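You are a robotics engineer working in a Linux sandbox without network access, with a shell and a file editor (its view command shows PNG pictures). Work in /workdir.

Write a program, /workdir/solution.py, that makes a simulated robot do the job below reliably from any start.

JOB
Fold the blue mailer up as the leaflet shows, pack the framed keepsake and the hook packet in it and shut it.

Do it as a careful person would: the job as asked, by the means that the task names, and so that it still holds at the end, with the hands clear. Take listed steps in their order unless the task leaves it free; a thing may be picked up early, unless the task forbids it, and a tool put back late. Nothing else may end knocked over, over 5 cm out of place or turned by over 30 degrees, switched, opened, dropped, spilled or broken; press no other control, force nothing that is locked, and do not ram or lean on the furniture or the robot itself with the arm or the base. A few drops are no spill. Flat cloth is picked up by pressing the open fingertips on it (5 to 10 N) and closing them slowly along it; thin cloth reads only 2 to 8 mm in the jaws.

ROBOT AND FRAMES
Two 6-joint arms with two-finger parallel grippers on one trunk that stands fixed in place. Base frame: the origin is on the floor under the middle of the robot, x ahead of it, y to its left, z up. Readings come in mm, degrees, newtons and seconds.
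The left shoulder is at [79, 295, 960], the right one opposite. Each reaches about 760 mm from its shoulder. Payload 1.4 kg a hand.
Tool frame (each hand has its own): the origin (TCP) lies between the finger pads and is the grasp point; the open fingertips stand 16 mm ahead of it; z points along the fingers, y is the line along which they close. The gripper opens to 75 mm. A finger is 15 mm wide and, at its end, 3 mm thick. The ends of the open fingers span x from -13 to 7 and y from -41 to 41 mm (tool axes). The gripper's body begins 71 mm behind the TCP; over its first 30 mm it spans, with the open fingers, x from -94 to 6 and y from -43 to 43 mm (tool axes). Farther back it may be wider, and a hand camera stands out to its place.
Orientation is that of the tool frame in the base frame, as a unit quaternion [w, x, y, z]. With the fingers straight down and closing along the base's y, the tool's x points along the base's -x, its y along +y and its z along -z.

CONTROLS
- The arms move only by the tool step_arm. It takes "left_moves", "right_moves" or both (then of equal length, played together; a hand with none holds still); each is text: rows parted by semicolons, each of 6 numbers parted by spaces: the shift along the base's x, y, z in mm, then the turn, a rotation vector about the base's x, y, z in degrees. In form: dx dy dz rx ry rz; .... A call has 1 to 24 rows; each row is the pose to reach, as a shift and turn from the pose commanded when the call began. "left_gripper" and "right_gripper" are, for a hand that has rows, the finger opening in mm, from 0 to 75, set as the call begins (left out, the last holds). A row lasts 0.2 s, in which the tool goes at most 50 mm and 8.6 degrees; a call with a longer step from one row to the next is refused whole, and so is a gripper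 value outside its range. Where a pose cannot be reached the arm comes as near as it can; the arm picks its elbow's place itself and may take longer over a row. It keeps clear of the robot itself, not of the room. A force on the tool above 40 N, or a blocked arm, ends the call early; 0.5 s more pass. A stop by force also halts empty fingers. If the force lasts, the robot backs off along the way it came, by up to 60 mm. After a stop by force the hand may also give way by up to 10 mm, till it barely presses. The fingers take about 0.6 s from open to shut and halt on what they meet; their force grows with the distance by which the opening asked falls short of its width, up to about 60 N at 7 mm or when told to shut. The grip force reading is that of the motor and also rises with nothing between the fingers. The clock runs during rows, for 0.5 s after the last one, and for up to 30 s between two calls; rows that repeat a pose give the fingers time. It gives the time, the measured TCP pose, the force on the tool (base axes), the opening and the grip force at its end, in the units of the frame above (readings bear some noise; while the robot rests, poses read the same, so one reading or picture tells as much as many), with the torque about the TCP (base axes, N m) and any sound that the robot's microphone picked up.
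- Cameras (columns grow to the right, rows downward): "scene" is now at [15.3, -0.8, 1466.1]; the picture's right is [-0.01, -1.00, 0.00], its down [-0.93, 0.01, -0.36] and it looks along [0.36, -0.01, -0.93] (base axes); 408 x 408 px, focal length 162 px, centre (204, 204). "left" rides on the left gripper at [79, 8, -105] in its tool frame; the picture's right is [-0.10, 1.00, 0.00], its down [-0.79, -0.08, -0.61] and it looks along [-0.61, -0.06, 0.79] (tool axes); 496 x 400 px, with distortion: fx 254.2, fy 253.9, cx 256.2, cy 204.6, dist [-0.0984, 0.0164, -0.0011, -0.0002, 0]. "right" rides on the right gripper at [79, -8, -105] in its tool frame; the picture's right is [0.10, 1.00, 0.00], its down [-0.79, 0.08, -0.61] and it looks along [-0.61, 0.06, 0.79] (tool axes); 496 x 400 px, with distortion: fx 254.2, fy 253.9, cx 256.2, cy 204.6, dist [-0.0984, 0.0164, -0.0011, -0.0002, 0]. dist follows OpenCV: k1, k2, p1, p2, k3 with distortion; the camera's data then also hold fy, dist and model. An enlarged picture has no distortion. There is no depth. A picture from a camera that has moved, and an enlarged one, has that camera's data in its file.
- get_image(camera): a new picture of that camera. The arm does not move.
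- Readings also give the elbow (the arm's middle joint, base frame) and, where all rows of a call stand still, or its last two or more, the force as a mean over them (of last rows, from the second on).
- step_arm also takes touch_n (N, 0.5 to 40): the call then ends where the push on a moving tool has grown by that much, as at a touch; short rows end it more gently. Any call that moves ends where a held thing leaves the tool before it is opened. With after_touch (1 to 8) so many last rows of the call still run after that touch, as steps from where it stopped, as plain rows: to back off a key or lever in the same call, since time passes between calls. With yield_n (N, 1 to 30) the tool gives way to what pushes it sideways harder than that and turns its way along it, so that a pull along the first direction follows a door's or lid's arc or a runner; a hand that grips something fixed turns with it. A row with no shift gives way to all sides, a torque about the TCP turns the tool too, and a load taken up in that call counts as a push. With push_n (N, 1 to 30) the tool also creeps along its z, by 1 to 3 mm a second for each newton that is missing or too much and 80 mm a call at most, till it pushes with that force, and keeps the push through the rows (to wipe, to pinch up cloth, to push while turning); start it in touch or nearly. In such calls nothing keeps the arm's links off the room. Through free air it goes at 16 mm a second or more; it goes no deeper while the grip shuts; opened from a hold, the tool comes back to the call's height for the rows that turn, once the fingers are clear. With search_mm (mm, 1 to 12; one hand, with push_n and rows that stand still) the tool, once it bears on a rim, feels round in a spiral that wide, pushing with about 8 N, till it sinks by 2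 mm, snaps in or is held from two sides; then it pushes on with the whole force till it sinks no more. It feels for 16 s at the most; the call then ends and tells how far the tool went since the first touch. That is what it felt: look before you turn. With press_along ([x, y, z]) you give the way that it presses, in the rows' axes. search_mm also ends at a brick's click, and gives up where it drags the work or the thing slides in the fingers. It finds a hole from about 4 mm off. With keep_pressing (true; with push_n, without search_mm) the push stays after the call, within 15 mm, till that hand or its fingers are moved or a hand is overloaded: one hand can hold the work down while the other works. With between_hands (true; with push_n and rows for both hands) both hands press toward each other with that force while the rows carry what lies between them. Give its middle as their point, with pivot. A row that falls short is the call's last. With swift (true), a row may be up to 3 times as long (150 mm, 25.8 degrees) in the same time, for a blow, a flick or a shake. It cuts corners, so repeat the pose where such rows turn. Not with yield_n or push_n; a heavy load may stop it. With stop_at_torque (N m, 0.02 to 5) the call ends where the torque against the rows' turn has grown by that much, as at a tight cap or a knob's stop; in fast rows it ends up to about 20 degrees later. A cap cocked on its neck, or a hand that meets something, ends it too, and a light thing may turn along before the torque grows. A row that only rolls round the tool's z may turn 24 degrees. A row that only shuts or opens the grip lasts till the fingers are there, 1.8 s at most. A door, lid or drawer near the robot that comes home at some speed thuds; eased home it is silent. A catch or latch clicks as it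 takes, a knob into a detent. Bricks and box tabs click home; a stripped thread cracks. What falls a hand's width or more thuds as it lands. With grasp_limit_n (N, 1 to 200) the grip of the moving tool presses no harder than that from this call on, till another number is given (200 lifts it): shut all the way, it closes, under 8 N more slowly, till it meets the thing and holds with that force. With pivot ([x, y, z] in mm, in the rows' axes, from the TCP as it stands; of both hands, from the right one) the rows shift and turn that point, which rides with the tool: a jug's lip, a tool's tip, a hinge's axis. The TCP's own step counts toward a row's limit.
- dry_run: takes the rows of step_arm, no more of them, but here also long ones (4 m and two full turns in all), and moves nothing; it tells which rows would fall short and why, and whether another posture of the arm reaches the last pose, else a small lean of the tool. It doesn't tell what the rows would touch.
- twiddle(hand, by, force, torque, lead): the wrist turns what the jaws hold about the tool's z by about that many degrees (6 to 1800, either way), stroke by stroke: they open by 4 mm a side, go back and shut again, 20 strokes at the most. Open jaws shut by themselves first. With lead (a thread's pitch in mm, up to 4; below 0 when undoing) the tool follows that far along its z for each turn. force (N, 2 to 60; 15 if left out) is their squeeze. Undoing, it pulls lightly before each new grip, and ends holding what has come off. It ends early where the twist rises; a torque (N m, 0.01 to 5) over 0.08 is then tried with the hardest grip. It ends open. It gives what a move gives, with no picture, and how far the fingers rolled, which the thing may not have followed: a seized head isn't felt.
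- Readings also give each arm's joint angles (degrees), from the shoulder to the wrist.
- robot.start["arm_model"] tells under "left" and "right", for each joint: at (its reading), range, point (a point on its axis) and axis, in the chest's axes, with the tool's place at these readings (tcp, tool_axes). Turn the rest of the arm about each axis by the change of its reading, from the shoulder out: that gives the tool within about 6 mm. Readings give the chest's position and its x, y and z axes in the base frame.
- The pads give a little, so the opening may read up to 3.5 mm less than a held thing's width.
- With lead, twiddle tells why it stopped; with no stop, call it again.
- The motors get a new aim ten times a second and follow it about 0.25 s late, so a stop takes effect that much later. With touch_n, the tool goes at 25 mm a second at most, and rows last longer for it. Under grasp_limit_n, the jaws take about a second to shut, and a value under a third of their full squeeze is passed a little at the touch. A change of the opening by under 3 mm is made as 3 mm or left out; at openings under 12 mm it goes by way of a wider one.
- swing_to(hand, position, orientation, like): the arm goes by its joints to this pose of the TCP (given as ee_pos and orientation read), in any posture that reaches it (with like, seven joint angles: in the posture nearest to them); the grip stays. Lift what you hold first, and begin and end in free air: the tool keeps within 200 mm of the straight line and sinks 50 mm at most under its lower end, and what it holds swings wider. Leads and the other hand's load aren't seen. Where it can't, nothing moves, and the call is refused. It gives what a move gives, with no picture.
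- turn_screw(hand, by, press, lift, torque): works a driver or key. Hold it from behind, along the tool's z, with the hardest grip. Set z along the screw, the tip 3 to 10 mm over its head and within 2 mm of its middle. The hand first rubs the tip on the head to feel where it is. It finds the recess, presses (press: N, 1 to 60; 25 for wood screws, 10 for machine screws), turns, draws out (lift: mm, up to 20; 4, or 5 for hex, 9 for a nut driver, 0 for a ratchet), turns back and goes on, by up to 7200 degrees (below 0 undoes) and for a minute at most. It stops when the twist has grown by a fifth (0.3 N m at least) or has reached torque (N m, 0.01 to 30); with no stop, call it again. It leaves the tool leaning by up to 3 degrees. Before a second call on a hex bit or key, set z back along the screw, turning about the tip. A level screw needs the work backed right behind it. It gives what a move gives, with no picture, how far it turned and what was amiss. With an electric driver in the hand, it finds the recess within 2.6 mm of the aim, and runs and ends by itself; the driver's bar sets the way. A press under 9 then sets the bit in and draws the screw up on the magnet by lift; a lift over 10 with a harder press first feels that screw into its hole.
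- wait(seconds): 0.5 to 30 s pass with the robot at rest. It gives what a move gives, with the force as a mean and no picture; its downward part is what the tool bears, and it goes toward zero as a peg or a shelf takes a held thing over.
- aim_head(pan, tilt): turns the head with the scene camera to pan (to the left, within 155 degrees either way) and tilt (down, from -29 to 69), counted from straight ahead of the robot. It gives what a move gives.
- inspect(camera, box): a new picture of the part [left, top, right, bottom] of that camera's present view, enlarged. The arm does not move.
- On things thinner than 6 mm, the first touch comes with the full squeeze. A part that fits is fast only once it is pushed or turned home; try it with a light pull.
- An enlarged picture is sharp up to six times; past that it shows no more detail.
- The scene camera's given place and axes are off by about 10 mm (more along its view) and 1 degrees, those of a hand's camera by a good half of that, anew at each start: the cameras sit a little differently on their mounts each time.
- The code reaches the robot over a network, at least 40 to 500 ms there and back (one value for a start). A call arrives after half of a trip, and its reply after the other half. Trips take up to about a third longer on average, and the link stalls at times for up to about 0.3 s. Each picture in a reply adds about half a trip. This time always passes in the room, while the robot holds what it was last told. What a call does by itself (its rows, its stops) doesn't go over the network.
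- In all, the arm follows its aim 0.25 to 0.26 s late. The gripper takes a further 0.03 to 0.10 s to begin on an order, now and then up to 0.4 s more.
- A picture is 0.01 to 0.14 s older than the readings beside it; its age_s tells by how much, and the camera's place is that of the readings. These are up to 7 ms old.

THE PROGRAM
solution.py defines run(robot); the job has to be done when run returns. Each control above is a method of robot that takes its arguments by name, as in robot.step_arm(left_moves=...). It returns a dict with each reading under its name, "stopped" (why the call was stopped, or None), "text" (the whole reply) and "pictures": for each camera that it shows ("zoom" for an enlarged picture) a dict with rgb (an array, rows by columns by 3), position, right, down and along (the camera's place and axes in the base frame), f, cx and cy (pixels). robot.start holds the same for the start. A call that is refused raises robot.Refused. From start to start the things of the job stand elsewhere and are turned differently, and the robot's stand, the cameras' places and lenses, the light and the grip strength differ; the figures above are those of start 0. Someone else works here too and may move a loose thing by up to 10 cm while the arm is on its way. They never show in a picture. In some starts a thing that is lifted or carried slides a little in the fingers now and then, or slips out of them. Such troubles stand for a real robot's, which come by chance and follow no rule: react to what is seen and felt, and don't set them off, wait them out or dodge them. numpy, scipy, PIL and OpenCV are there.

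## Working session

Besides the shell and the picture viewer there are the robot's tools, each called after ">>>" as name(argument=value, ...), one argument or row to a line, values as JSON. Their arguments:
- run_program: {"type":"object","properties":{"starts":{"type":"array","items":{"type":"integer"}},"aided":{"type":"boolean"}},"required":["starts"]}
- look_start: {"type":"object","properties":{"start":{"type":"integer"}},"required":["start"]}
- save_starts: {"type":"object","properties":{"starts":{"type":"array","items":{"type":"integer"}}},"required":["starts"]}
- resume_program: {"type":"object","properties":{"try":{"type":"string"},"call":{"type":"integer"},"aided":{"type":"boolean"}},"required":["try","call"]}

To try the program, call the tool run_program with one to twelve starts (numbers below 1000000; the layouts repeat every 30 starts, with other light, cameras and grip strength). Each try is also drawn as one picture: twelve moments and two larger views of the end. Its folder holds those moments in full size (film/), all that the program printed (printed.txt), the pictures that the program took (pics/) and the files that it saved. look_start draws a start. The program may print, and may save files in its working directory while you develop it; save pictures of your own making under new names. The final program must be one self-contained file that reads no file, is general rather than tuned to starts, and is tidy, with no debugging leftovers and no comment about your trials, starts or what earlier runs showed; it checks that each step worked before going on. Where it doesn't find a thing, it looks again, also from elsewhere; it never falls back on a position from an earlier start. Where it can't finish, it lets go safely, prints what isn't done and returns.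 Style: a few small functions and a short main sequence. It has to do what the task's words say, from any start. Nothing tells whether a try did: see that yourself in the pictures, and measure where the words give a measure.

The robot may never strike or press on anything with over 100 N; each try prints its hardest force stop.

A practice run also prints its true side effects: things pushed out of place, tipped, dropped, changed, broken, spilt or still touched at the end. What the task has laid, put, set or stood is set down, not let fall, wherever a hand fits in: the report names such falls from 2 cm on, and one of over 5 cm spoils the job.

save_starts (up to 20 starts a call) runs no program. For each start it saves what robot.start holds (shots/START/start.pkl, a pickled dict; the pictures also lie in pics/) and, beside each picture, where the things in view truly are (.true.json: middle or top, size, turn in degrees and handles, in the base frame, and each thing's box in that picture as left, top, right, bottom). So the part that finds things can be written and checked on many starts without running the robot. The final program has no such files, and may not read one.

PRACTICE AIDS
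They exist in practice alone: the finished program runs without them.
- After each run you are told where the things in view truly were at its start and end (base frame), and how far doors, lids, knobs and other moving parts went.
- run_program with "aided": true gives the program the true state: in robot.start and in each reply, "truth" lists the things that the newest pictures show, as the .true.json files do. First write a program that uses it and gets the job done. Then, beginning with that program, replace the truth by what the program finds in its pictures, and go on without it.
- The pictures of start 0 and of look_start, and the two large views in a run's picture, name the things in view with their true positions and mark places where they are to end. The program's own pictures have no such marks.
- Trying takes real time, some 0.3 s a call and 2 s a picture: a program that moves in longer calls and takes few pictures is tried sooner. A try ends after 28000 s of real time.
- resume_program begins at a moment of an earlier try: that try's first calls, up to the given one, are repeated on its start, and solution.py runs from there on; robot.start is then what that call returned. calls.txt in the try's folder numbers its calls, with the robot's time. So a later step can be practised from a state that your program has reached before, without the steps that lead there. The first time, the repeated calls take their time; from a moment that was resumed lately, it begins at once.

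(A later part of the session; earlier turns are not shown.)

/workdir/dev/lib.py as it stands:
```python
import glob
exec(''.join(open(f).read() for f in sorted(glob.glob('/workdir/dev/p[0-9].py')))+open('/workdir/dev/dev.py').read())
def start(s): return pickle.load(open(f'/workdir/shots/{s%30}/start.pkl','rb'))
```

```bash
cd /workdir/dev; cat p8.py p9.py
```

```text
# ---------------------------------------------------------------- packing

GOODS = {'framed keepsake': (88, 58, 17), 'hook packet': (70, 44, 17)}
BOARD, PICK_PITCH = 6, 27


def good_mask(view, name):
    """1 where a view has the colours of one of the goods; and where it has those of their wooden board."""
    red, blue, _ = tints(view)
    yellow = blue < np.minimum(-0.38, -2.2 * red - 0.08)
    mask = yellow if name == 'hook packet' else (blue > 0.08) & (red > -0.33)
    mask = cv2.morphologyEx(mask.astype(np.uint8), cv2.MORPH_OPEN, np.ones((3, 3)))
    closed = cv2.morphologyEx(mask, cv2.MORPH_CLOSE, np.ones((5, 5)))
    holes = ndimage.label(closed == 0)[0]
    small = np.bincount(holes.ravel())[holes] < 0.03 * mask.size
    return (closed | small).astype(np.float32), ((red > 0.06) & (blue < -0.06) & ~yellow).astype(np.float32)


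def find_good(view, name, low, high, hidden=0):
    """Pose of the underside of one of the goods, its length along x, sought between two corners; or None."""
    size, (mask, wood), low = np.array(GOODS[name]), good_mask(view, name), np.subtract(low, 70)
    above = view.from_above((2 * mask - 1) * (1 - hidden), low, np.add(high, 70) - low, 0.5, TABLE + 13)
    grid, best = np.moveaxis(np.mgrid[-70:70:2, -70:70:2], 0, 2), (0.4, None)
    for yaw in range(0, 180, 6):
        outside = (np.abs(grid @ rot(z=yaw)[:2, :2]) - size[:2] / 2).max(2)
        inner, ring = outside < 0, (outside > 8) & (outside < 18)
        pattern = np.float32(inner / inner.sum() - ring / ring.sum()) / 2
        _, score, _, (column, row) = cv2.minMaxLoc(cv2.matchTemplate(above, pattern, cv2.TM_CCORR))
        if score > best[0]:
            best = (score, np.array([*(low + 70 + 2 * np.array([row, column])), yaw]))
    if best[1] is None:
        return None

    def outline(place, height, margin=0, levels=(0, size[2])):
        corners = np.array(np.meshgrid(*[(-half - margin, half + margin) for half in size[:2] / 2], levels)).reshape(3, -1).T
        pixels = view.project(apply(raised(flat_pose(*place), height), corners))
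        hull = cv2.convexHull(np.round(pixels * 16).astype(np.int32))
        return cv2.fillConvexPoly(np.zeros(mask.shape, np.uint8), hull, 255, cv2.LINE_AA, 4) / np.float32(255)

    around = outline(best[1], 3, 22) - outline(best[1], 3, 6)
    height = BOARD * ((wood * around).sum() > 0.25 * around.sum())

    def cost(place):
        """The top has to have the colours; the sides, which lie in shade, may have them."""
        return ((0.4 * outline(place, height, levels=size[2:]) * (1 - mask) - outline(place, height) * mask) * (1 - hidden)).sum()

    fit = minimize(cost, best[1], method='Nelder-Mead',
                   options={'initial_simplex': best[1] + np.vstack([(0, 0, 0), 5 * np.eye(3)]), 'xatol': 0.3, 'fatol': 5})
    return raised(flat_pose(*fit.x), height)


def locate(rig, name):
    """Find one of the goods with the scene camera: first anywhere in reach, then in a close view."""
    for low, high in (((rig.edge, -470), (720, 260)), ((rig.edge, -620), (850, 550))):
        view = head_view(rig, [(*low, TABLE), (*high, TABLE), (low[0], high[1], TABLE)])
        found = find_good(view, name, low, high, arm_mask(rig, view))
        if found is not None:
            view = head_view(rig, found[:3, 3], 170)
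            found = find_good(view, name, found[:2, 3] - 25, found[:2, 3] + 25, arm_mask(rig, view))
        if found is not None:
            return found
    return None


def is_packed(rig, found):
    return found is not None and (np.abs(place_of(inv(rig.box) @ found)[:2]) < (48, 84)).all()


def clearance(rig, T):
    """How far a hand's camera, body and fingers stay from the mailer's walls and upright lid."""
    points = apply(inv(rig.box) @ T, [(87, 0, -115)] + [(x, y, z) for x, z in ((-60, -70), (0, -70), (0, 0)) for y in (-35, 35)])
    blocks = (((0, 0, 0), (63, 105, 64)), ((62, 0, 0), (4, 144, 238)))
    return min(np.linalg.norm(np.maximum(np.abs(points - middle) - half, 0), axis=1).min() for middle, half in blocks) - 25


def clears_body(rig, side, way):
    """Whether the robot tells that an arm can swing to these poses, and a little nearer, without meeting its body."""
    arm = rig.arms[side]
    joints = [arm.joints_for(pose(p=(-10, 0, 0)) @ T, READY) for T in way]
    poses = [arm.chain(q)[0] for q in [*np.linspace(arm.q, joints[0], 8)[1:-1], *joints]]
    return 'body' not in rig.call('dry_run', **{side + '_moves': arm.rows(poses)})['text']


def lean_of(T):
    return np.degrees(np.arccos(-T[2, 2]))


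def grasp_pose(rig, found):
    """The right hand's pose for taking a thing across its width, from the end that suits the arm and clears the mailer."""
    def miss(T):
        return sum(gap(arm.true(arm.joints_for(T, READY)), T))

    def cost(T):
        q = arm.joints_for(T, READY)
        near_limits = -min(np.minimum(q - arm.low, arm.high - q)[3:].min(), 40)
        in_the_way = clearance(rig, T) < 20 or apply(T, (87, 0, -115))[0] < 185
        return 10 * miss(T) + near_limits + 150 * in_the_way - 6 * lean_of(T)

    arm = rig.arms['right']
    poses = [found @ pose(R, (-(7 + 0.4 * less) * cosd(yaw), 0, 6) - R @ TIP)
             for yaw in (0, 180) for less in (0, 7, 14) for R in [hand(yaw, 0, PICK_PITCH - less)]]
    least = min(map(miss, poses))
    poses = sorted((T for T in poses if miss(T) < least + 10), key=lambda T: cost(T) + cost(raised(T, 50)))
    return next((T for T in poses if clears_body(rig, 'right', [raised(T, 110), raised(T, 40), T])), min(poses, key=lean_of))


def pick(rig, name, found):
    """Hover over one of the goods until the hand's camera shows it between the fingers, then take it."""
    rig.move(grip={'right': 75}, grasp_limit_n=200)
    grasp = grasp_pose(rig, found)
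    come(rig, 'right', raised(grasp, 110))
    for _ in range(3):
        rig.move(right=raised(grasp, 34))
        rig.settle('right', within=2)
        view = hand_view(rig, 'right')
        now = find_good(view, name, found[:2, 3] - 30, found[:2, 3] + 30)
        if now is None:
            break
        u, v, turn = place_of(inv(found) @ now)
        turn = (turn + 90) % 180 - 90
        if abs(turn) > 25:
            break
        step = found @ pose(rot(z=turn), (u, v, now[2, 3] - found[2, 3])) @ inv(found)
        found, grasp = step @ found, step @ grasp
        if abs(u) < 15 and abs(v) < 8 and abs(turn) < 7:
            rig.move(right=[raised(grasp, 22), grasp], pace=10, hold=1)
            if (rig.arms['right'].true() - grasp)[2, 3] > 16:
                raise Mishap(f'the fingers did not get down beside the {name}')
            rig.move(grip={'right': 0}, grasp_limit_n=20, hold=7)
            if -7 < rig.arms['right'].opening - GOODS[name][1] < 7:
                rig.taken_at = grasp
                return
            rig.move(grip={'right': 75}, grasp_limit_n=200, hold=3)
            break
    raise Mishap(f'the {name} is no longer where it was')


def put_in(rig, name, found, slot):
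    """Carry one of the goods low over the table, lift it over the side wall and set it down at a slot (u, v, height)."""
    def go(way, **options):
        rig.move(right=way, carrying=True, **options)
        if arm.opening < 15:
            rig.taken_at = None
            raise Mishap(f'the {name} slipped out of the fingers')

    def at(u, v, height, yaw=0):
        return tool(rig, (u - shy, v, height + 6), hand(yaw, 0, pitch))

    def round_by(v):
        corners = np.array([start, (start[0], min(start[1], v), *start[2:]), (-12, v, 38, 0), (-12, -190, 38, 0)])
        return [at(*(a + t * (b - a))) for a, b in zip(corners, corners[1:]) if (a != b).any() for t in np.linspace(0.125, 1, 8)]

    arm = rig.arms['right']
    pick(rig, name, found)
    pitch = lean_of(arm.goal)
    shy = 1.3 * (PICK_PITCH - pitch)   # a steeper hand has to stay farther from the upright lid
    go(raised(arm.goal, 4))
    held = inv(rig.box) @ arm.goal
    start = np.r_[apply(held, TIP)[:2] + (shy, 0), 38, place_of(held @ pose(DOWN))[2]]
    go(at(*start))
    go(min(map(round_by, range(-190, -360, -20)), key=lambda way: sum(max(0, 22 - clearance(rig, T)) for T in way)))
    try:
        confirm(rig)
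    except Mishap:
        look(rig, {}, hands_away=False)
        if (np.abs(place_of(rig.box) - (410, 100, 0)) > (75, 160, 14)).any():
            raise
    over = 102   # clears the wall even if the thing hangs askew in the fingers
    go([at(-12, -180, over), at(-8, slot[1], over), at(*slot[:2], 62), at(*slot[:2], slot[2] + 16)])
    rig.settle('right', within=2)
    confirm(rig, within=16)
    go(at(*slot[:2], slot[2] - 2), pace=6, hold=1)
    rig.move(grip={'right': min(arm.opening + 11, 75)}, grasp_limit_n=200, hold=2)
    rig.taken_at = None
    rig.move(right=[at(*slot[:2], slot[2] + 30), at(-12, slot[1], 95), aside(rig, 'right')])


def free_slot(rig, name, others):
    """Where to set one of the goods in the mailer: beside those that are in it, or else on top of them."""
    for v in (32, -32) if name == 'framed keepsake' else (-39, 39):
        for other, found in others.items():
            u0, v0, turn = place_of(inv(rig.box) @ found)
            if abs(v - v0) < np.abs((sind(turn), cosd(turn))) @ GOODS[other][:2] / 2 + GOODS[name][1] / 2 + 9:
                break
        else:
            return 0, v, CARD
    return np.clip(u0, -8, 4), np.clip(v0, -32, 32), CARD + GOODS[other][2]


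# ---------------------------------------------------------------- shutting

SPRING = 3.2   # N mm per degree of the lid's and the tuck flap's creases
TUCKED = 64    # a lid stays down farther than this only with its flap in the box


def fold_wing(rig, side):
    """Sweep a wing round with one finger, the lid giving way a little, and squeeze it toward the lid."""
    def at(before, beyond, opening=66):
        """One finger so far before the lid's face and beyond its edge; the other one stays behind the lid."""
        place = on_panel(rig, 'lid', (188, s * (92 + beyond), before))
        return tool(rig, place, hand(-90 * s, 0, 62), (-8, -s * opening / 2, 16))

    s, rest, holder = SIDES[side], rig.angles[f'{side} wing'], rig.arms[OTHER[side]]
    rig.move(grip={side: 66}, grasp_limit_n=200)
    grab_front(rig, holder.side, 25)
    look(rig, {}, hands_away=False)
    come(rig, side, raised(at(-24, 130), 30))
    rig.move(**{side: at(-24, 36)})
    rig.settle(side, within=2)
    crease = apply(rig.box, on_panel(rig, 'lid', (188, s * 92, 0)))
    in_hand = apply(inv(holder.true()), crease)
    for angle, give in ((8, 14), (13, 19), (23, 21), (46, 17), (60, 13), (74, 9), (86, 4), (98, 1), (114, 0), (130, 0)):
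        load, dragged = np.clip((angle - rest) / 13, 0, 1), np.clip(apply(holder.true(), in_hand) - crease, -12, 12) * (1.25, 1, 0)
        force = rig.box[:3, :3] @ (-cosd(angle), -s * sind(angle), 0) * load * (0.6 + angle / 50)
        T = pose(p=dragged) @ at(41 * sind(angle) + give * load, 36 * cosd(angle) - 4 * sind(angle))
        rig.move(pace=10, rows=2, ease=False, push={side: force}, **{side: T})
    for opening, beyond in ((38, -30), (26, -33), (14 if rest < 80 else 12.5, -35)):
        rig.move(grip={side: opening}, pace=10, rows=3, **{side: at(opening - CARD / 2, beyond, opening)})
    rig.call('wait', seconds=10)
    rig.move(grip={side: 70}, hold=2, **{side: at(62, -10, 70)})
    rig.move(**{side: [at(62, 60, 70), raised(at(40, 130), 30)]})
    let_go_front(rig, holder.side)


def hold_rim(rig):
    """Pin the mailer by the top of its right wall."""
    on_rim = tool(rig, (-12, -100, 64), hand(0, 30, 22))
    come(rig, 'right')
    rig.move(right=[raised(on_rim, 60), raised(on_rim, 10)], grip={'right': 0}, grasp_limit_n=200)
    rig.settle('right')
    confirm(rig)
    rig.move(right=on_rim, pace=5, push={'right': (0, 0, -4)})
    rig.move(right=on_rim, rows=3, push={'right': (0, 0, -18)})


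def crease_tuck(rig):
    """Pinch the tuck flap and bend it over until its crease keeps a set."""
    def at(lid, tuck, out=0):
        along = np.array([cosd(50), sind(50), 0])
        R = np.array([np.cross((0, 0, 1), along), (0, 0, -1), -along]).T
        return panel_frames(rig.box, {**rig.angles, 'lid': lid, 'tuck': tuck})['tuck'] @ pose(R, (272, 15, 0) + out * along)

    def load(lid, tuck):
        return {'left': np.r_[rig.box[:3, :3] @ ((tuck - lid) / 38, 0, -3), -rig.box[:3, 1] * 3.5 * tuck]}

    lid, tuck, leftward = rig.angles['lid'], rig.angles['tuck'], pose(p=rig.box[:3, 1] * 90)
    rig.move(grip={'left': 60}, grasp_limit_n=200)
    come(rig, 'left', leftward @ at(lid, tuck, 70))
    hold_rim(rig)
    rig.move(left=[at(lid, tuck, 60), at(lid, tuck)])
    rig.settle('left', within=2)
    pinch(rig, 'left')
    for stage in ((0, 35), (-5, 70), (-14, 96), (-21, 110)):
        if stage[1] > tuck:
            rig.move(left=at(*stage), push=load(*stage), pace=12)
    rig.call('wait', seconds=10)
    rig.move(left=[at(-8, 92), at(8, 70)])
    rig.move(grip={'left': 45}, hold=2)
    rig.move(left=[at(8, 70, 70), leftward @ at(8, 70, 70)])
    stand_back(rig, 'right')


def shut_lid(rig):
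    """Push the lid over by its tuck flap, squeeze the flap in behind the front wall, then press the lid home."""
    def inward(angle):
        return rig.box[:3, :3] @ (-cosd(angle), 0, -sind(angle))

    def at(tip, lean, finger):
        return tool(rig, tip, rot(y=-lean) @ hand(-90, 0, 15), CORNER + (0, finger, 0))

    def on_lid(lid):
        return on_panel(rig, 'lid', (242.5 - far, 5, -CARD / 2), lid=lid)

    def moment(angle, rest):
        return SPRING * min(angle - rest, 0.34 * angle + 8.6)

    def astride(lid, tuck, opening=None):
        """One fingertip on the flap and, unless an opening is given, the other on the lid; neither has to slide."""
        lid, tuck = max(lid, first), max(tuck, rest)
        tip = on_panel(rig, 'tuck', (242.5 + near, 5, -CARD / 2), lid=lid, tuck=tuck)
        across, on_tuck = on_lid(lid) - tip, moment(tuck, rest) / near
        lower = inward(lid + tuck - 90) / (120 * sind(tuck)) if opening else inward(lid) / (120 - far)
        force = on_tuck * inward(lid + tuck) + (moment(lid, first) - on_tuck * (near + 120 * cosd(tuck))) * lower
        opening = opening or np.linalg.norm(across) + 3
        return at(tip, max(np.degrees(np.arctan2(across[2], across[0])), -3), -opening / 2), opening, force

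    def press(lid, opening, lean, force):
        return at(on_lid(lid), lean, opening / 2), opening, force * inward(lid)

    if rig.box[0, 3] < rig.edge + 55:
        raise GiveUp('shutting the lid, with the mailer too near the edge of the table')
    rest, first, near, far = rig.angles['tuck'], rig.angles['lid'], 36, 40
    tucked = first > TUCKED
    start, opening, _ = press(first, 75, 0, 0) if tucked else astride(first, rest, 56)
    rig.move(grip={'left': opening}, grasp_limit_n=200)
    come(rig, 'left', pose(p=rig.box[:3, :3] @ (-60, 110, 55)) @ start)
    hold_rim(rig)
    rig.move(left=[pose(p=rig.box[:3, :3] @ (-40, 40, 50)) @ start, raised(start, 30), raised(start, 9)])
    rig.settle('left', within=2)
    if not tucked:
        lowering = [astride(*stage, 56) for stage in ((0, 82), (11, 85), (22, 88), (32, 90), (42, 92), (50, 94))]
        squeezing = [astride(*stage) for stage in ((51, 102), (52, 110), (53, 117), (55, 119), (61, 119), (67, 118), (73, 115))]
        rig.force_through('left', lowering + squeezing, most=4, pace=8)
        rig.force_through('left', [press(76, 48, 28, 4), press(79, 58, 16, 4), press(83, 75, 6, 4)], most=0, pace=8)
    rig.force_through('left', [press(88, 75, 2, 6), press(92, 75, 0, 9), press(94, 75, 0, 13)], most=0, pace=8)
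    rig.call('wait', seconds=15)
    stand_back(rig, 'left')
    stand_back(rig, 'right')
    rig.call('wait', seconds=10)


def reopen_lid(rig):
    """Push a half-open lid back past upright by the free edge of its flap."""
    def at(lid, before=0):
        edge = on_panel(rig, 'tuck', (296.5, 5, 0), lid=lid)
        return tool(rig, edge - (before, 0, 22), rot(y=-20) @ hand(-90, 0, 15))

    start = at(rig.angles['lid'], 24)
    rig.move(grip={'left': 0}, grasp_limit_n=200)
    come(rig, 'left', pose(p=rig.box[:3, :3] @ (0, 110, 70)) @ start)
    hold_rim(rig)
    rig.move(left=[raised(start, 60), start])
    rig.move(left=[at(lid) for lid in np.linspace(rig.angles['lid'], -26, 8)], pace=10, push={'left': rig.box[:3, 0] * 1.5})
    rig.call('wait', seconds=10)
    rig.move(left=[at(-10), at(20, 30), pose(p=rig.box[:3, 1] * 150) @ at(20, 30)])
    stand_back(rig, 'right')


def lid_is_shut(rig):
    """From above a lid that is ajar looks shut, so see it from the side with the left hand's camera."""
    if rig.angles['lid'] < 25:
        return False
    come(rig, 'left', tool(rig, (0, 195, 135), hand(-90, 0, 56)))
    rig.call('wait', seconds=0.5)
    view = hand_view(rig, 'left')
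    fingers = np.zeros(view.rgb.shape[:2], np.uint8)
    fingers[int(view.project(apply(rig.arms['left'].true(), (7, 38, 16)))[1]) - 6:] = 1
    rig.angles = fit_mailer(view, fingers, rig.box, rig.angles, {'lid': (20, 93)})[1]
    park(rig, 'left')
    return rig.angles['lid'] > 86


# ---------------------------------------------------------------- the job

BLANK_PLACE, WORK_PLACE, BOX_PLACE = (385, 90), (395, 90), (400, 60)


def both(*names):
    return [f'{side} {name}' for side in SIDES for name in names]


def position(rig, ideal):
    """Bring the mailer to where both arms can work on it."""
    target, standing = best_place(rig, ideal), rig.angles['front'] > 60
    for _ in range(4):
        off = np.abs(place_of(rig.box) - place_of(target))
        if (off < ((12, 22, 4) if standing else (16, 28, 9))).all() and rig.box[0, 3] > rig.edge + 78:
            return
        try:
            (carry if standing else slide)(rig, target)
            rig.box = target
        except Mishap as mishap:
            print('Trying again:', mishap)
            withdraw(rig)
        look(rig, {})


def achieve(rig, what, step, done, free, *outcomes, place=WORK_PLACE, tries=4):
    """Repeat a step, looking at the mailer after each go, until it is done."""
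    for _ in range(tries):
        if done():
            return
        if place:
            position(rig, place)
        try:
            step(rig)
        except Mishap as mishap:
            print('Trying again:', mishap)
            withdraw(rig)
        look(rig, free() if callable(free) else free, *outcomes)
    if not done():
        raise GiveUp(what)


def folded(rig, least, *names):
    return lambda: min(rig.angles[name] for name in names) >= least


def get_ready(rig):
    """Calibrate on the blank and slide it into place; if that is far off, calibrate there again."""
    for _ in range(2):
        calibrate(rig)
        survey(rig)
        found = rig.box
        position(rig, BLANK_PLACE)
        if gap(found, rig.box)[0] < 60:
            return


def fold_walls(rig):
    def front(rig):
        (prise_front if rig.angles['front'] < 18 else raise_front)(rig)

    ears = both('front ear', 'back ear')
    achieve(rig, 'raising the front wall', front, folded(rig, 77, 'front'), creases('front'), {'front': 25}, {'front': 84},
            place=BLANK_PLACE, tries=7)
    achieve(rig, 'raising the back wall', raise_back, folded(rig, 80, 'back'), creases('back', 'front', 'lid', *ears), {'back': 84},
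            place=BLANK_PLACE)
    for side in ('right', 'left'):
        pair = [name for name in ears if side in name]
        achieve(rig, f'folding the {side} ears in', lambda rig: fold_ears(rig, side), folded(rig, EAR_IN, *pair),
                creases('back', 'front', *pair), dict.fromkeys(pair, 86))


def fold_sides(rig):
    achieve(rig, 'raising the side walls', bend_sides, folded(rig, 15, *both('outer')), creases('back', 'front', *both('outer')),
            dict.fromkeys(both('outer'), 22))
    for side in ('right', 'left'):
        chain, clicks = [f'{side} {name}' for name in ('outer', 'rim', 'inner')], rig.clicks + 2
        achieve(rig, f'locking the {side} wall', lambda rig: lock_side(rig, side, clicks), lambda: rig.clicks >= clicks,
                lambda: creases('lid') if rig.clicks >= clicks else creases('back', 'front', *chain), dict(zip(chain, (88, 60, 80))), tries=3)
    loose = list(SIDES)

    def press_next(rig):
        press_home(rig, loose[-1])
        loose.pop()

    achieve(rig, 'pressing the side walls home', press_next, lambda: not loose, creases('lid'), tries=5)


def pack(rig):
    packed = {}

    def pack_next(rig):
        survey(rig)
        position(rig, WORK_PLACE)
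        found = {name: locate(rig, name) for name in GOODS}
        packed.update({name: T for name, T in found.items() if is_packed(rig, T)})
        for name, T in found.items():
            if T is not None and not is_packed(rig, T):
                packed.pop(name, None)
                return put_in(rig, name, T, free_slot(rig, name, packed))

    achieve(rig, 'packing the goods', pack_next, lambda: len(packed) == len(GOODS), creases('lid'), place=None, tries=9)


def tuck_and_shut(rig):
    """A lid that has sprung half open has missed the box with its flap; then it has to be begun again."""
    if rig.angles['lid'] <= TUCKED:
        achieve(rig, 'opening the lid again', reopen_lid, lambda: rig.angles['lid'] < 28, {'lid': (-20, 70), 'tuck': (10, 80)},
                {'lid': 10, 'tuck': 40}, place=None)
        achieve(rig, 'creasing the tuck flap', crease_tuck, folded(rig, 50, 'tuck'), creases('lid', 'tuck'), {'tuck': 62}, place=BOX_PLACE)
    shut_lid(rig)


def close(rig):
    survey(rig)
    for side in ('right', 'left'):
        wing = f'{side} wing'
        achieve(rig, f'folding the {wing} in', lambda rig: fold_wing(rig, side), folded(rig, 87, wing), creases('lid', 'tuck', wing),
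                {wing: 93}, place=BOX_PLACE)
    achieve(rig, 'shutting the lid', tuck_and_shut, lambda: lid_is_shut(rig), {'lid': (-10, 92), 'tuck': (45, 95)}, {'lid': 90, 'tuck': 90},
            {'lid': 52, 'tuck': 55}, place=None)


def run(robot):
    rig = Rig(robot)
    try:
        get_ready(rig)
        fold_walls(rig)
        fold_sides(rig)
        pack(rig)
        close(rig)
    except (GiveUp, robot.Refused) as reason:
        print('The job is not done; it failed at:', reason)
        withdraw(rig)
```

```bash
cd /workdir/dev; grep -n "force on the tool" ../runs/091_*/out.txt; for s in 329 342 355; do echo == $s; grep -n -B8 -A4 "force on the tool" ../runs/091_start$s/out.txt | cut -c1-220; done; cat tools/calls.py; cat e40.py
```

```text
../runs/091_start329/out.txt:28:   STOP 222 stopped in row 8 (right hand): the force on the tool passed its limit at 40 N (the readings are from after the stop); the commanded pose is now the measured one
../runs/091_start329/out.txt:30:   STOP 227 stopped in row 11 (left hand): the force on the tool passed its limit at 40 N (the readings are from after the stop); the commanded pose is now the measured one
../runs/091_start342/out.txt:36:   STOP 345 stopped in row 3 (left hand): the force on the tool passed its limit at 40 N (the readings are from after the stop); the commanded pose is now the measured one
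../runs/091_start355/out.txt:25:   STOP 283 stopped in row 8 (left hand): the force on the tool passed its limit at 40 N (the readings are from after the stop); the commanded pose is now the measured one
== 329
20-#187 held | d(-9 16 3) tilt 18 z 22 B=145 L=0 lbe=-20 lo=4? rfe=-8 rbe=-16 ro=5 | r [  26.4 -103.9   56.5] e[-1.6 12.2 18.7] F[-1 -4 14] o2 p[ 0  0 -2]
21-#193 look bad 0.000 at [377 105  -5] moved [-9.7 10.7 -6.2] err [ 2.7 -1.   0. ] | F=82(-1) B=86(+1?) L=0(-1?) lfe=-8(+1) lbe=-9(-1) rfe=-8(+0?) rbe=-3(+0?)
22-position [377.2 105.2  -5.4] -> [392.  92.   0.] edge 292
23-#199 pinch 2.4 | B=84 lfe=-8 lbe=-9 lo=0 rbe=-4 ro=0 rw=2? | l [-66.6  38.7  41.3] e[ 0.1 -0.5  0.7] F[-1  0  2] o2
24-#204 look bad 0.025 at [394  93   0] moved [2.4 1.3 0. ] err [ 3.7 -0.8  0.4] | 
25-== folding the right ears in 204
26-#208 confirm bad 0.028 moved [-0.5  0.4  0.1] err [ 3.1 -0.4  0.5]
27-#216 held | d(-3 1 0) B=79 rbe=154 | l [-16.8  46.8   1.8] e[-8.   6.6 -3.6] F[-4  3 31] o0 p[  0   0 -25] | r [ 36.8 -62.2  15.4] e[ 2.3  3.6 -0.8] F[-4 -4  4] o0 p[1 1 0]
28:   STOP 222 stopped in row 8 (right hand): the force on the tool passed its limit at 40 N (the readings are from after the stop); the commanded pose is now the measured one
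29-#226 held | d(-1 3 1) F=94 rfe=32 rbe=92 | l [-14.9  47.8   2. ] e[-6.   7.6 -3.4] F[-5  5 31] o0 p[  0   0 -25] | r [ -74.4 -124.8   26. ] e[-0.5 -0.7  0.2] F[ 0 -1  1] o0
30:   STOP 227 stopped in row 11 (left hand): the force on the tool passed its limit at 40 N (the readings are from after the stop); the commanded pose is now the measured one
31-#235 look bad 0.000 at [406  99   5] moved [11.6  5.6  5.4] err [ 2.  -0.1 -0.2] | F=86(-4?) B=79(+1?) rfe=19(+0?) rbe=93(+1?)
32-position [406.   98.9   5.4] -> [392.  92.   0.] edge 292
33-#241 pinch 2.4 | F=86 lr=1 rfe=18 | l [-63.7  38.9  41. ] e[ 0.4 -0.3  0.1] F[-4  2  1] o2
34-#247 look bad 0.000 at [394  96   1] moved [2.2 3.6 0.8] err [ 2.4 -0.5  0.2] | 
== 342
28-#289 held | d(3 33 0) tilt 42 z 70 F=79 lo=42 | l [-66.5  88.6  72.9] e[ 1.6  2.2 -0.8] F[-2 -3  3] o3 p[ 0  0 -2]
29-#292 held | d(1 -31 0) tilt 45 z 73 lo=21 ro=45 | l [-68.8 -31.1 132.8] e[-0.7 -0.1  3.7] F[-4  5  5] o3 p[ 0  0 -2]
30-#297 look bad 0.000 at [425 186   0] moved [ 0.2 -3.4 -0.6] err [1.2 0.6 0.3] | F=80(+0) B=69(+0) lo=21(+0) ro=21(-1?)
31-position [425.3 186.1  -0.4] -> [424. 128.   0.] edge 340
32-#303 pinch 2.6 | ro=22 | l [-69.8  38.8  41. ] e[-1.2 -0.5  0.7] F[-4  3  2] o3
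33-#308 look bad 0.000 at [426 130   0] moved [2.3 1.8 0.4] err [0.2 0.3 0.1] | 
34-== locking the right wall 308
35-   STOP 337 stopped in row 6 (right hand): the held thing left the tool; the commanded pose is now the measured one
36:   STOP 345 stopped in row 3 (left hand): the force on the tool passed its limit at 40 N (the readings are from after the stop); the commanded pose is now the measured one
37-   NOTE 354 heard: click, click
38-#357 clicks 2 | F=88 B=88 rfe=90 ro=90 rr=82? ri=98
39-#362 look bad 0.000 at [426 131   1] moved [0.1 1.  0.3] err [0.2 0.3 0.4] | L=-4(-3)
40-position [426.4 130.8   0.7] -> [424.  92.   0.] edge 340
== 355
17-position [394.8 214.   -6.7] -> [396. 200.   0.] edge 288
18-#238 pinch 2.5 | d(-3 -1 0) B=84 lbe=-8 lo=0 rbe=-4? ro=0 | l [-65.8  39.6  41.2] e[0.5 0.4 0.5] F[-4 -1  0] o2
19-#243 look bad 0.000 at [393 201   0] moved [-2.7  1.3 -0. ] err [ 2.  -0.  -0.2] | 
20-== folding the right ears in 243
21-#258 held | d(-2 0 0) B=75 rbe=150 | l [-25.6  42.9  -3. ] e[-16.7   2.7  -8.4] F[ 0  0 24] o0 p[  0   0 -25] | r [ 40.  -64.2  22.1] e[5.2 1.6 5.4] F[-4 -6  3] o0 p[1 1 0]
22-#265 held | d(-2 0 0) F=80 rfe=143 rbe=89 | l [-25.6  42.8  -2.9] e[-16.7   2.6  -8.3] F[ 0  1 24] o0 p[  0   0 -25] | r [-37.9 -65.4  17.9] e[-2.5  0.3  0.3] F[-6 -6  2] o0 p[-1  1  0]
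23-#271 look bad 0.000 at [392 202   0] moved [-1.2  0.8  0. ] err [ 0.9  0.8 -0.2] | F=79(+0) B=75(+1) rfe=84(-1) rbe=89(+0?)
24-== folding the left ears in 271
25:   STOP 283 stopped in row 8 (left hand): the force on the tool passed its limit at 40 N (the readings are from after the stop); the commanded pose is now the measured one
26-#289 held | lbe=141 rfe=85 | l [36.9 65.2 22. ] e[-0.8 -0.6  1.1] F[-1  2  4] o0 p[ 1 -1  0] | r [-15.5 -49.   -1.9] e[-6.6 -8.8 -7.3] F[-1 -1 24] o0 p[  0   0 -25]
27-#296 held | lfe=150 lbe=83 | l [-40.7  66.3  19.1] e[-4.3  0.6 -0.3] F[0 1 3] o0 p[-1 -1  0] | r [-15.4 -49.   -1.9] e[-6.5 -8.8 -7.3] F[ 1  2 23] o0 p[  0   0 -25]
28-#302 look bad 0.000 at [392 202   0] moved [-0.4 -0.5  0. ] err [ 1.5  0.3 -0.1] | F=78(+0) B=76(+1) lfe=91(+1) lbe=84(+1)
29-== raising the side walls 302
exec(open('/workdir/dev/lib.py').read())
run,a,b,side=sys.argv[1],int(sys.argv[2]),int(sys.argv[3]),sys.argv[4]
log=pickle.load(open(f'/workdir/runs/{run}/log.pkl','rb')); states,_=pickle.load(open(f'/workdir/runs/{run}/states.pkl','rb'))
for n,name,kw,r,arms in log:
    if a<=n<=b:
        st,ad,_,true,things=pickle.loads(states[n]); arm=Arm.__new__(Arm); arm.__dict__.update(ad[side]); Bi=inv(st['box'])
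        print(n,name,{k[:7]:v for k,v in kw.items() if k.endswith('gripper') or 'limit' in k},apply(Bi@arm.true(),TIP),'e',apply(Bi@arm.true(),TIP)-apply(Bi@arm.goal,TIP),'rot',turn_of((Bi@arm.true())[:3,:3]@(Bi@arm.goal)[:3,:3].T),'F',np.round(r.get(side+'_ft_force',[0])),'p',np.round(arm.push[:3]),'o%.0f'%arm.opening,' '.join('%s=%d'%(SHORT[k],true[k]) for k in true if SHORT[k] in sys.argv[5:]))
def main(robot): job(robot)
```

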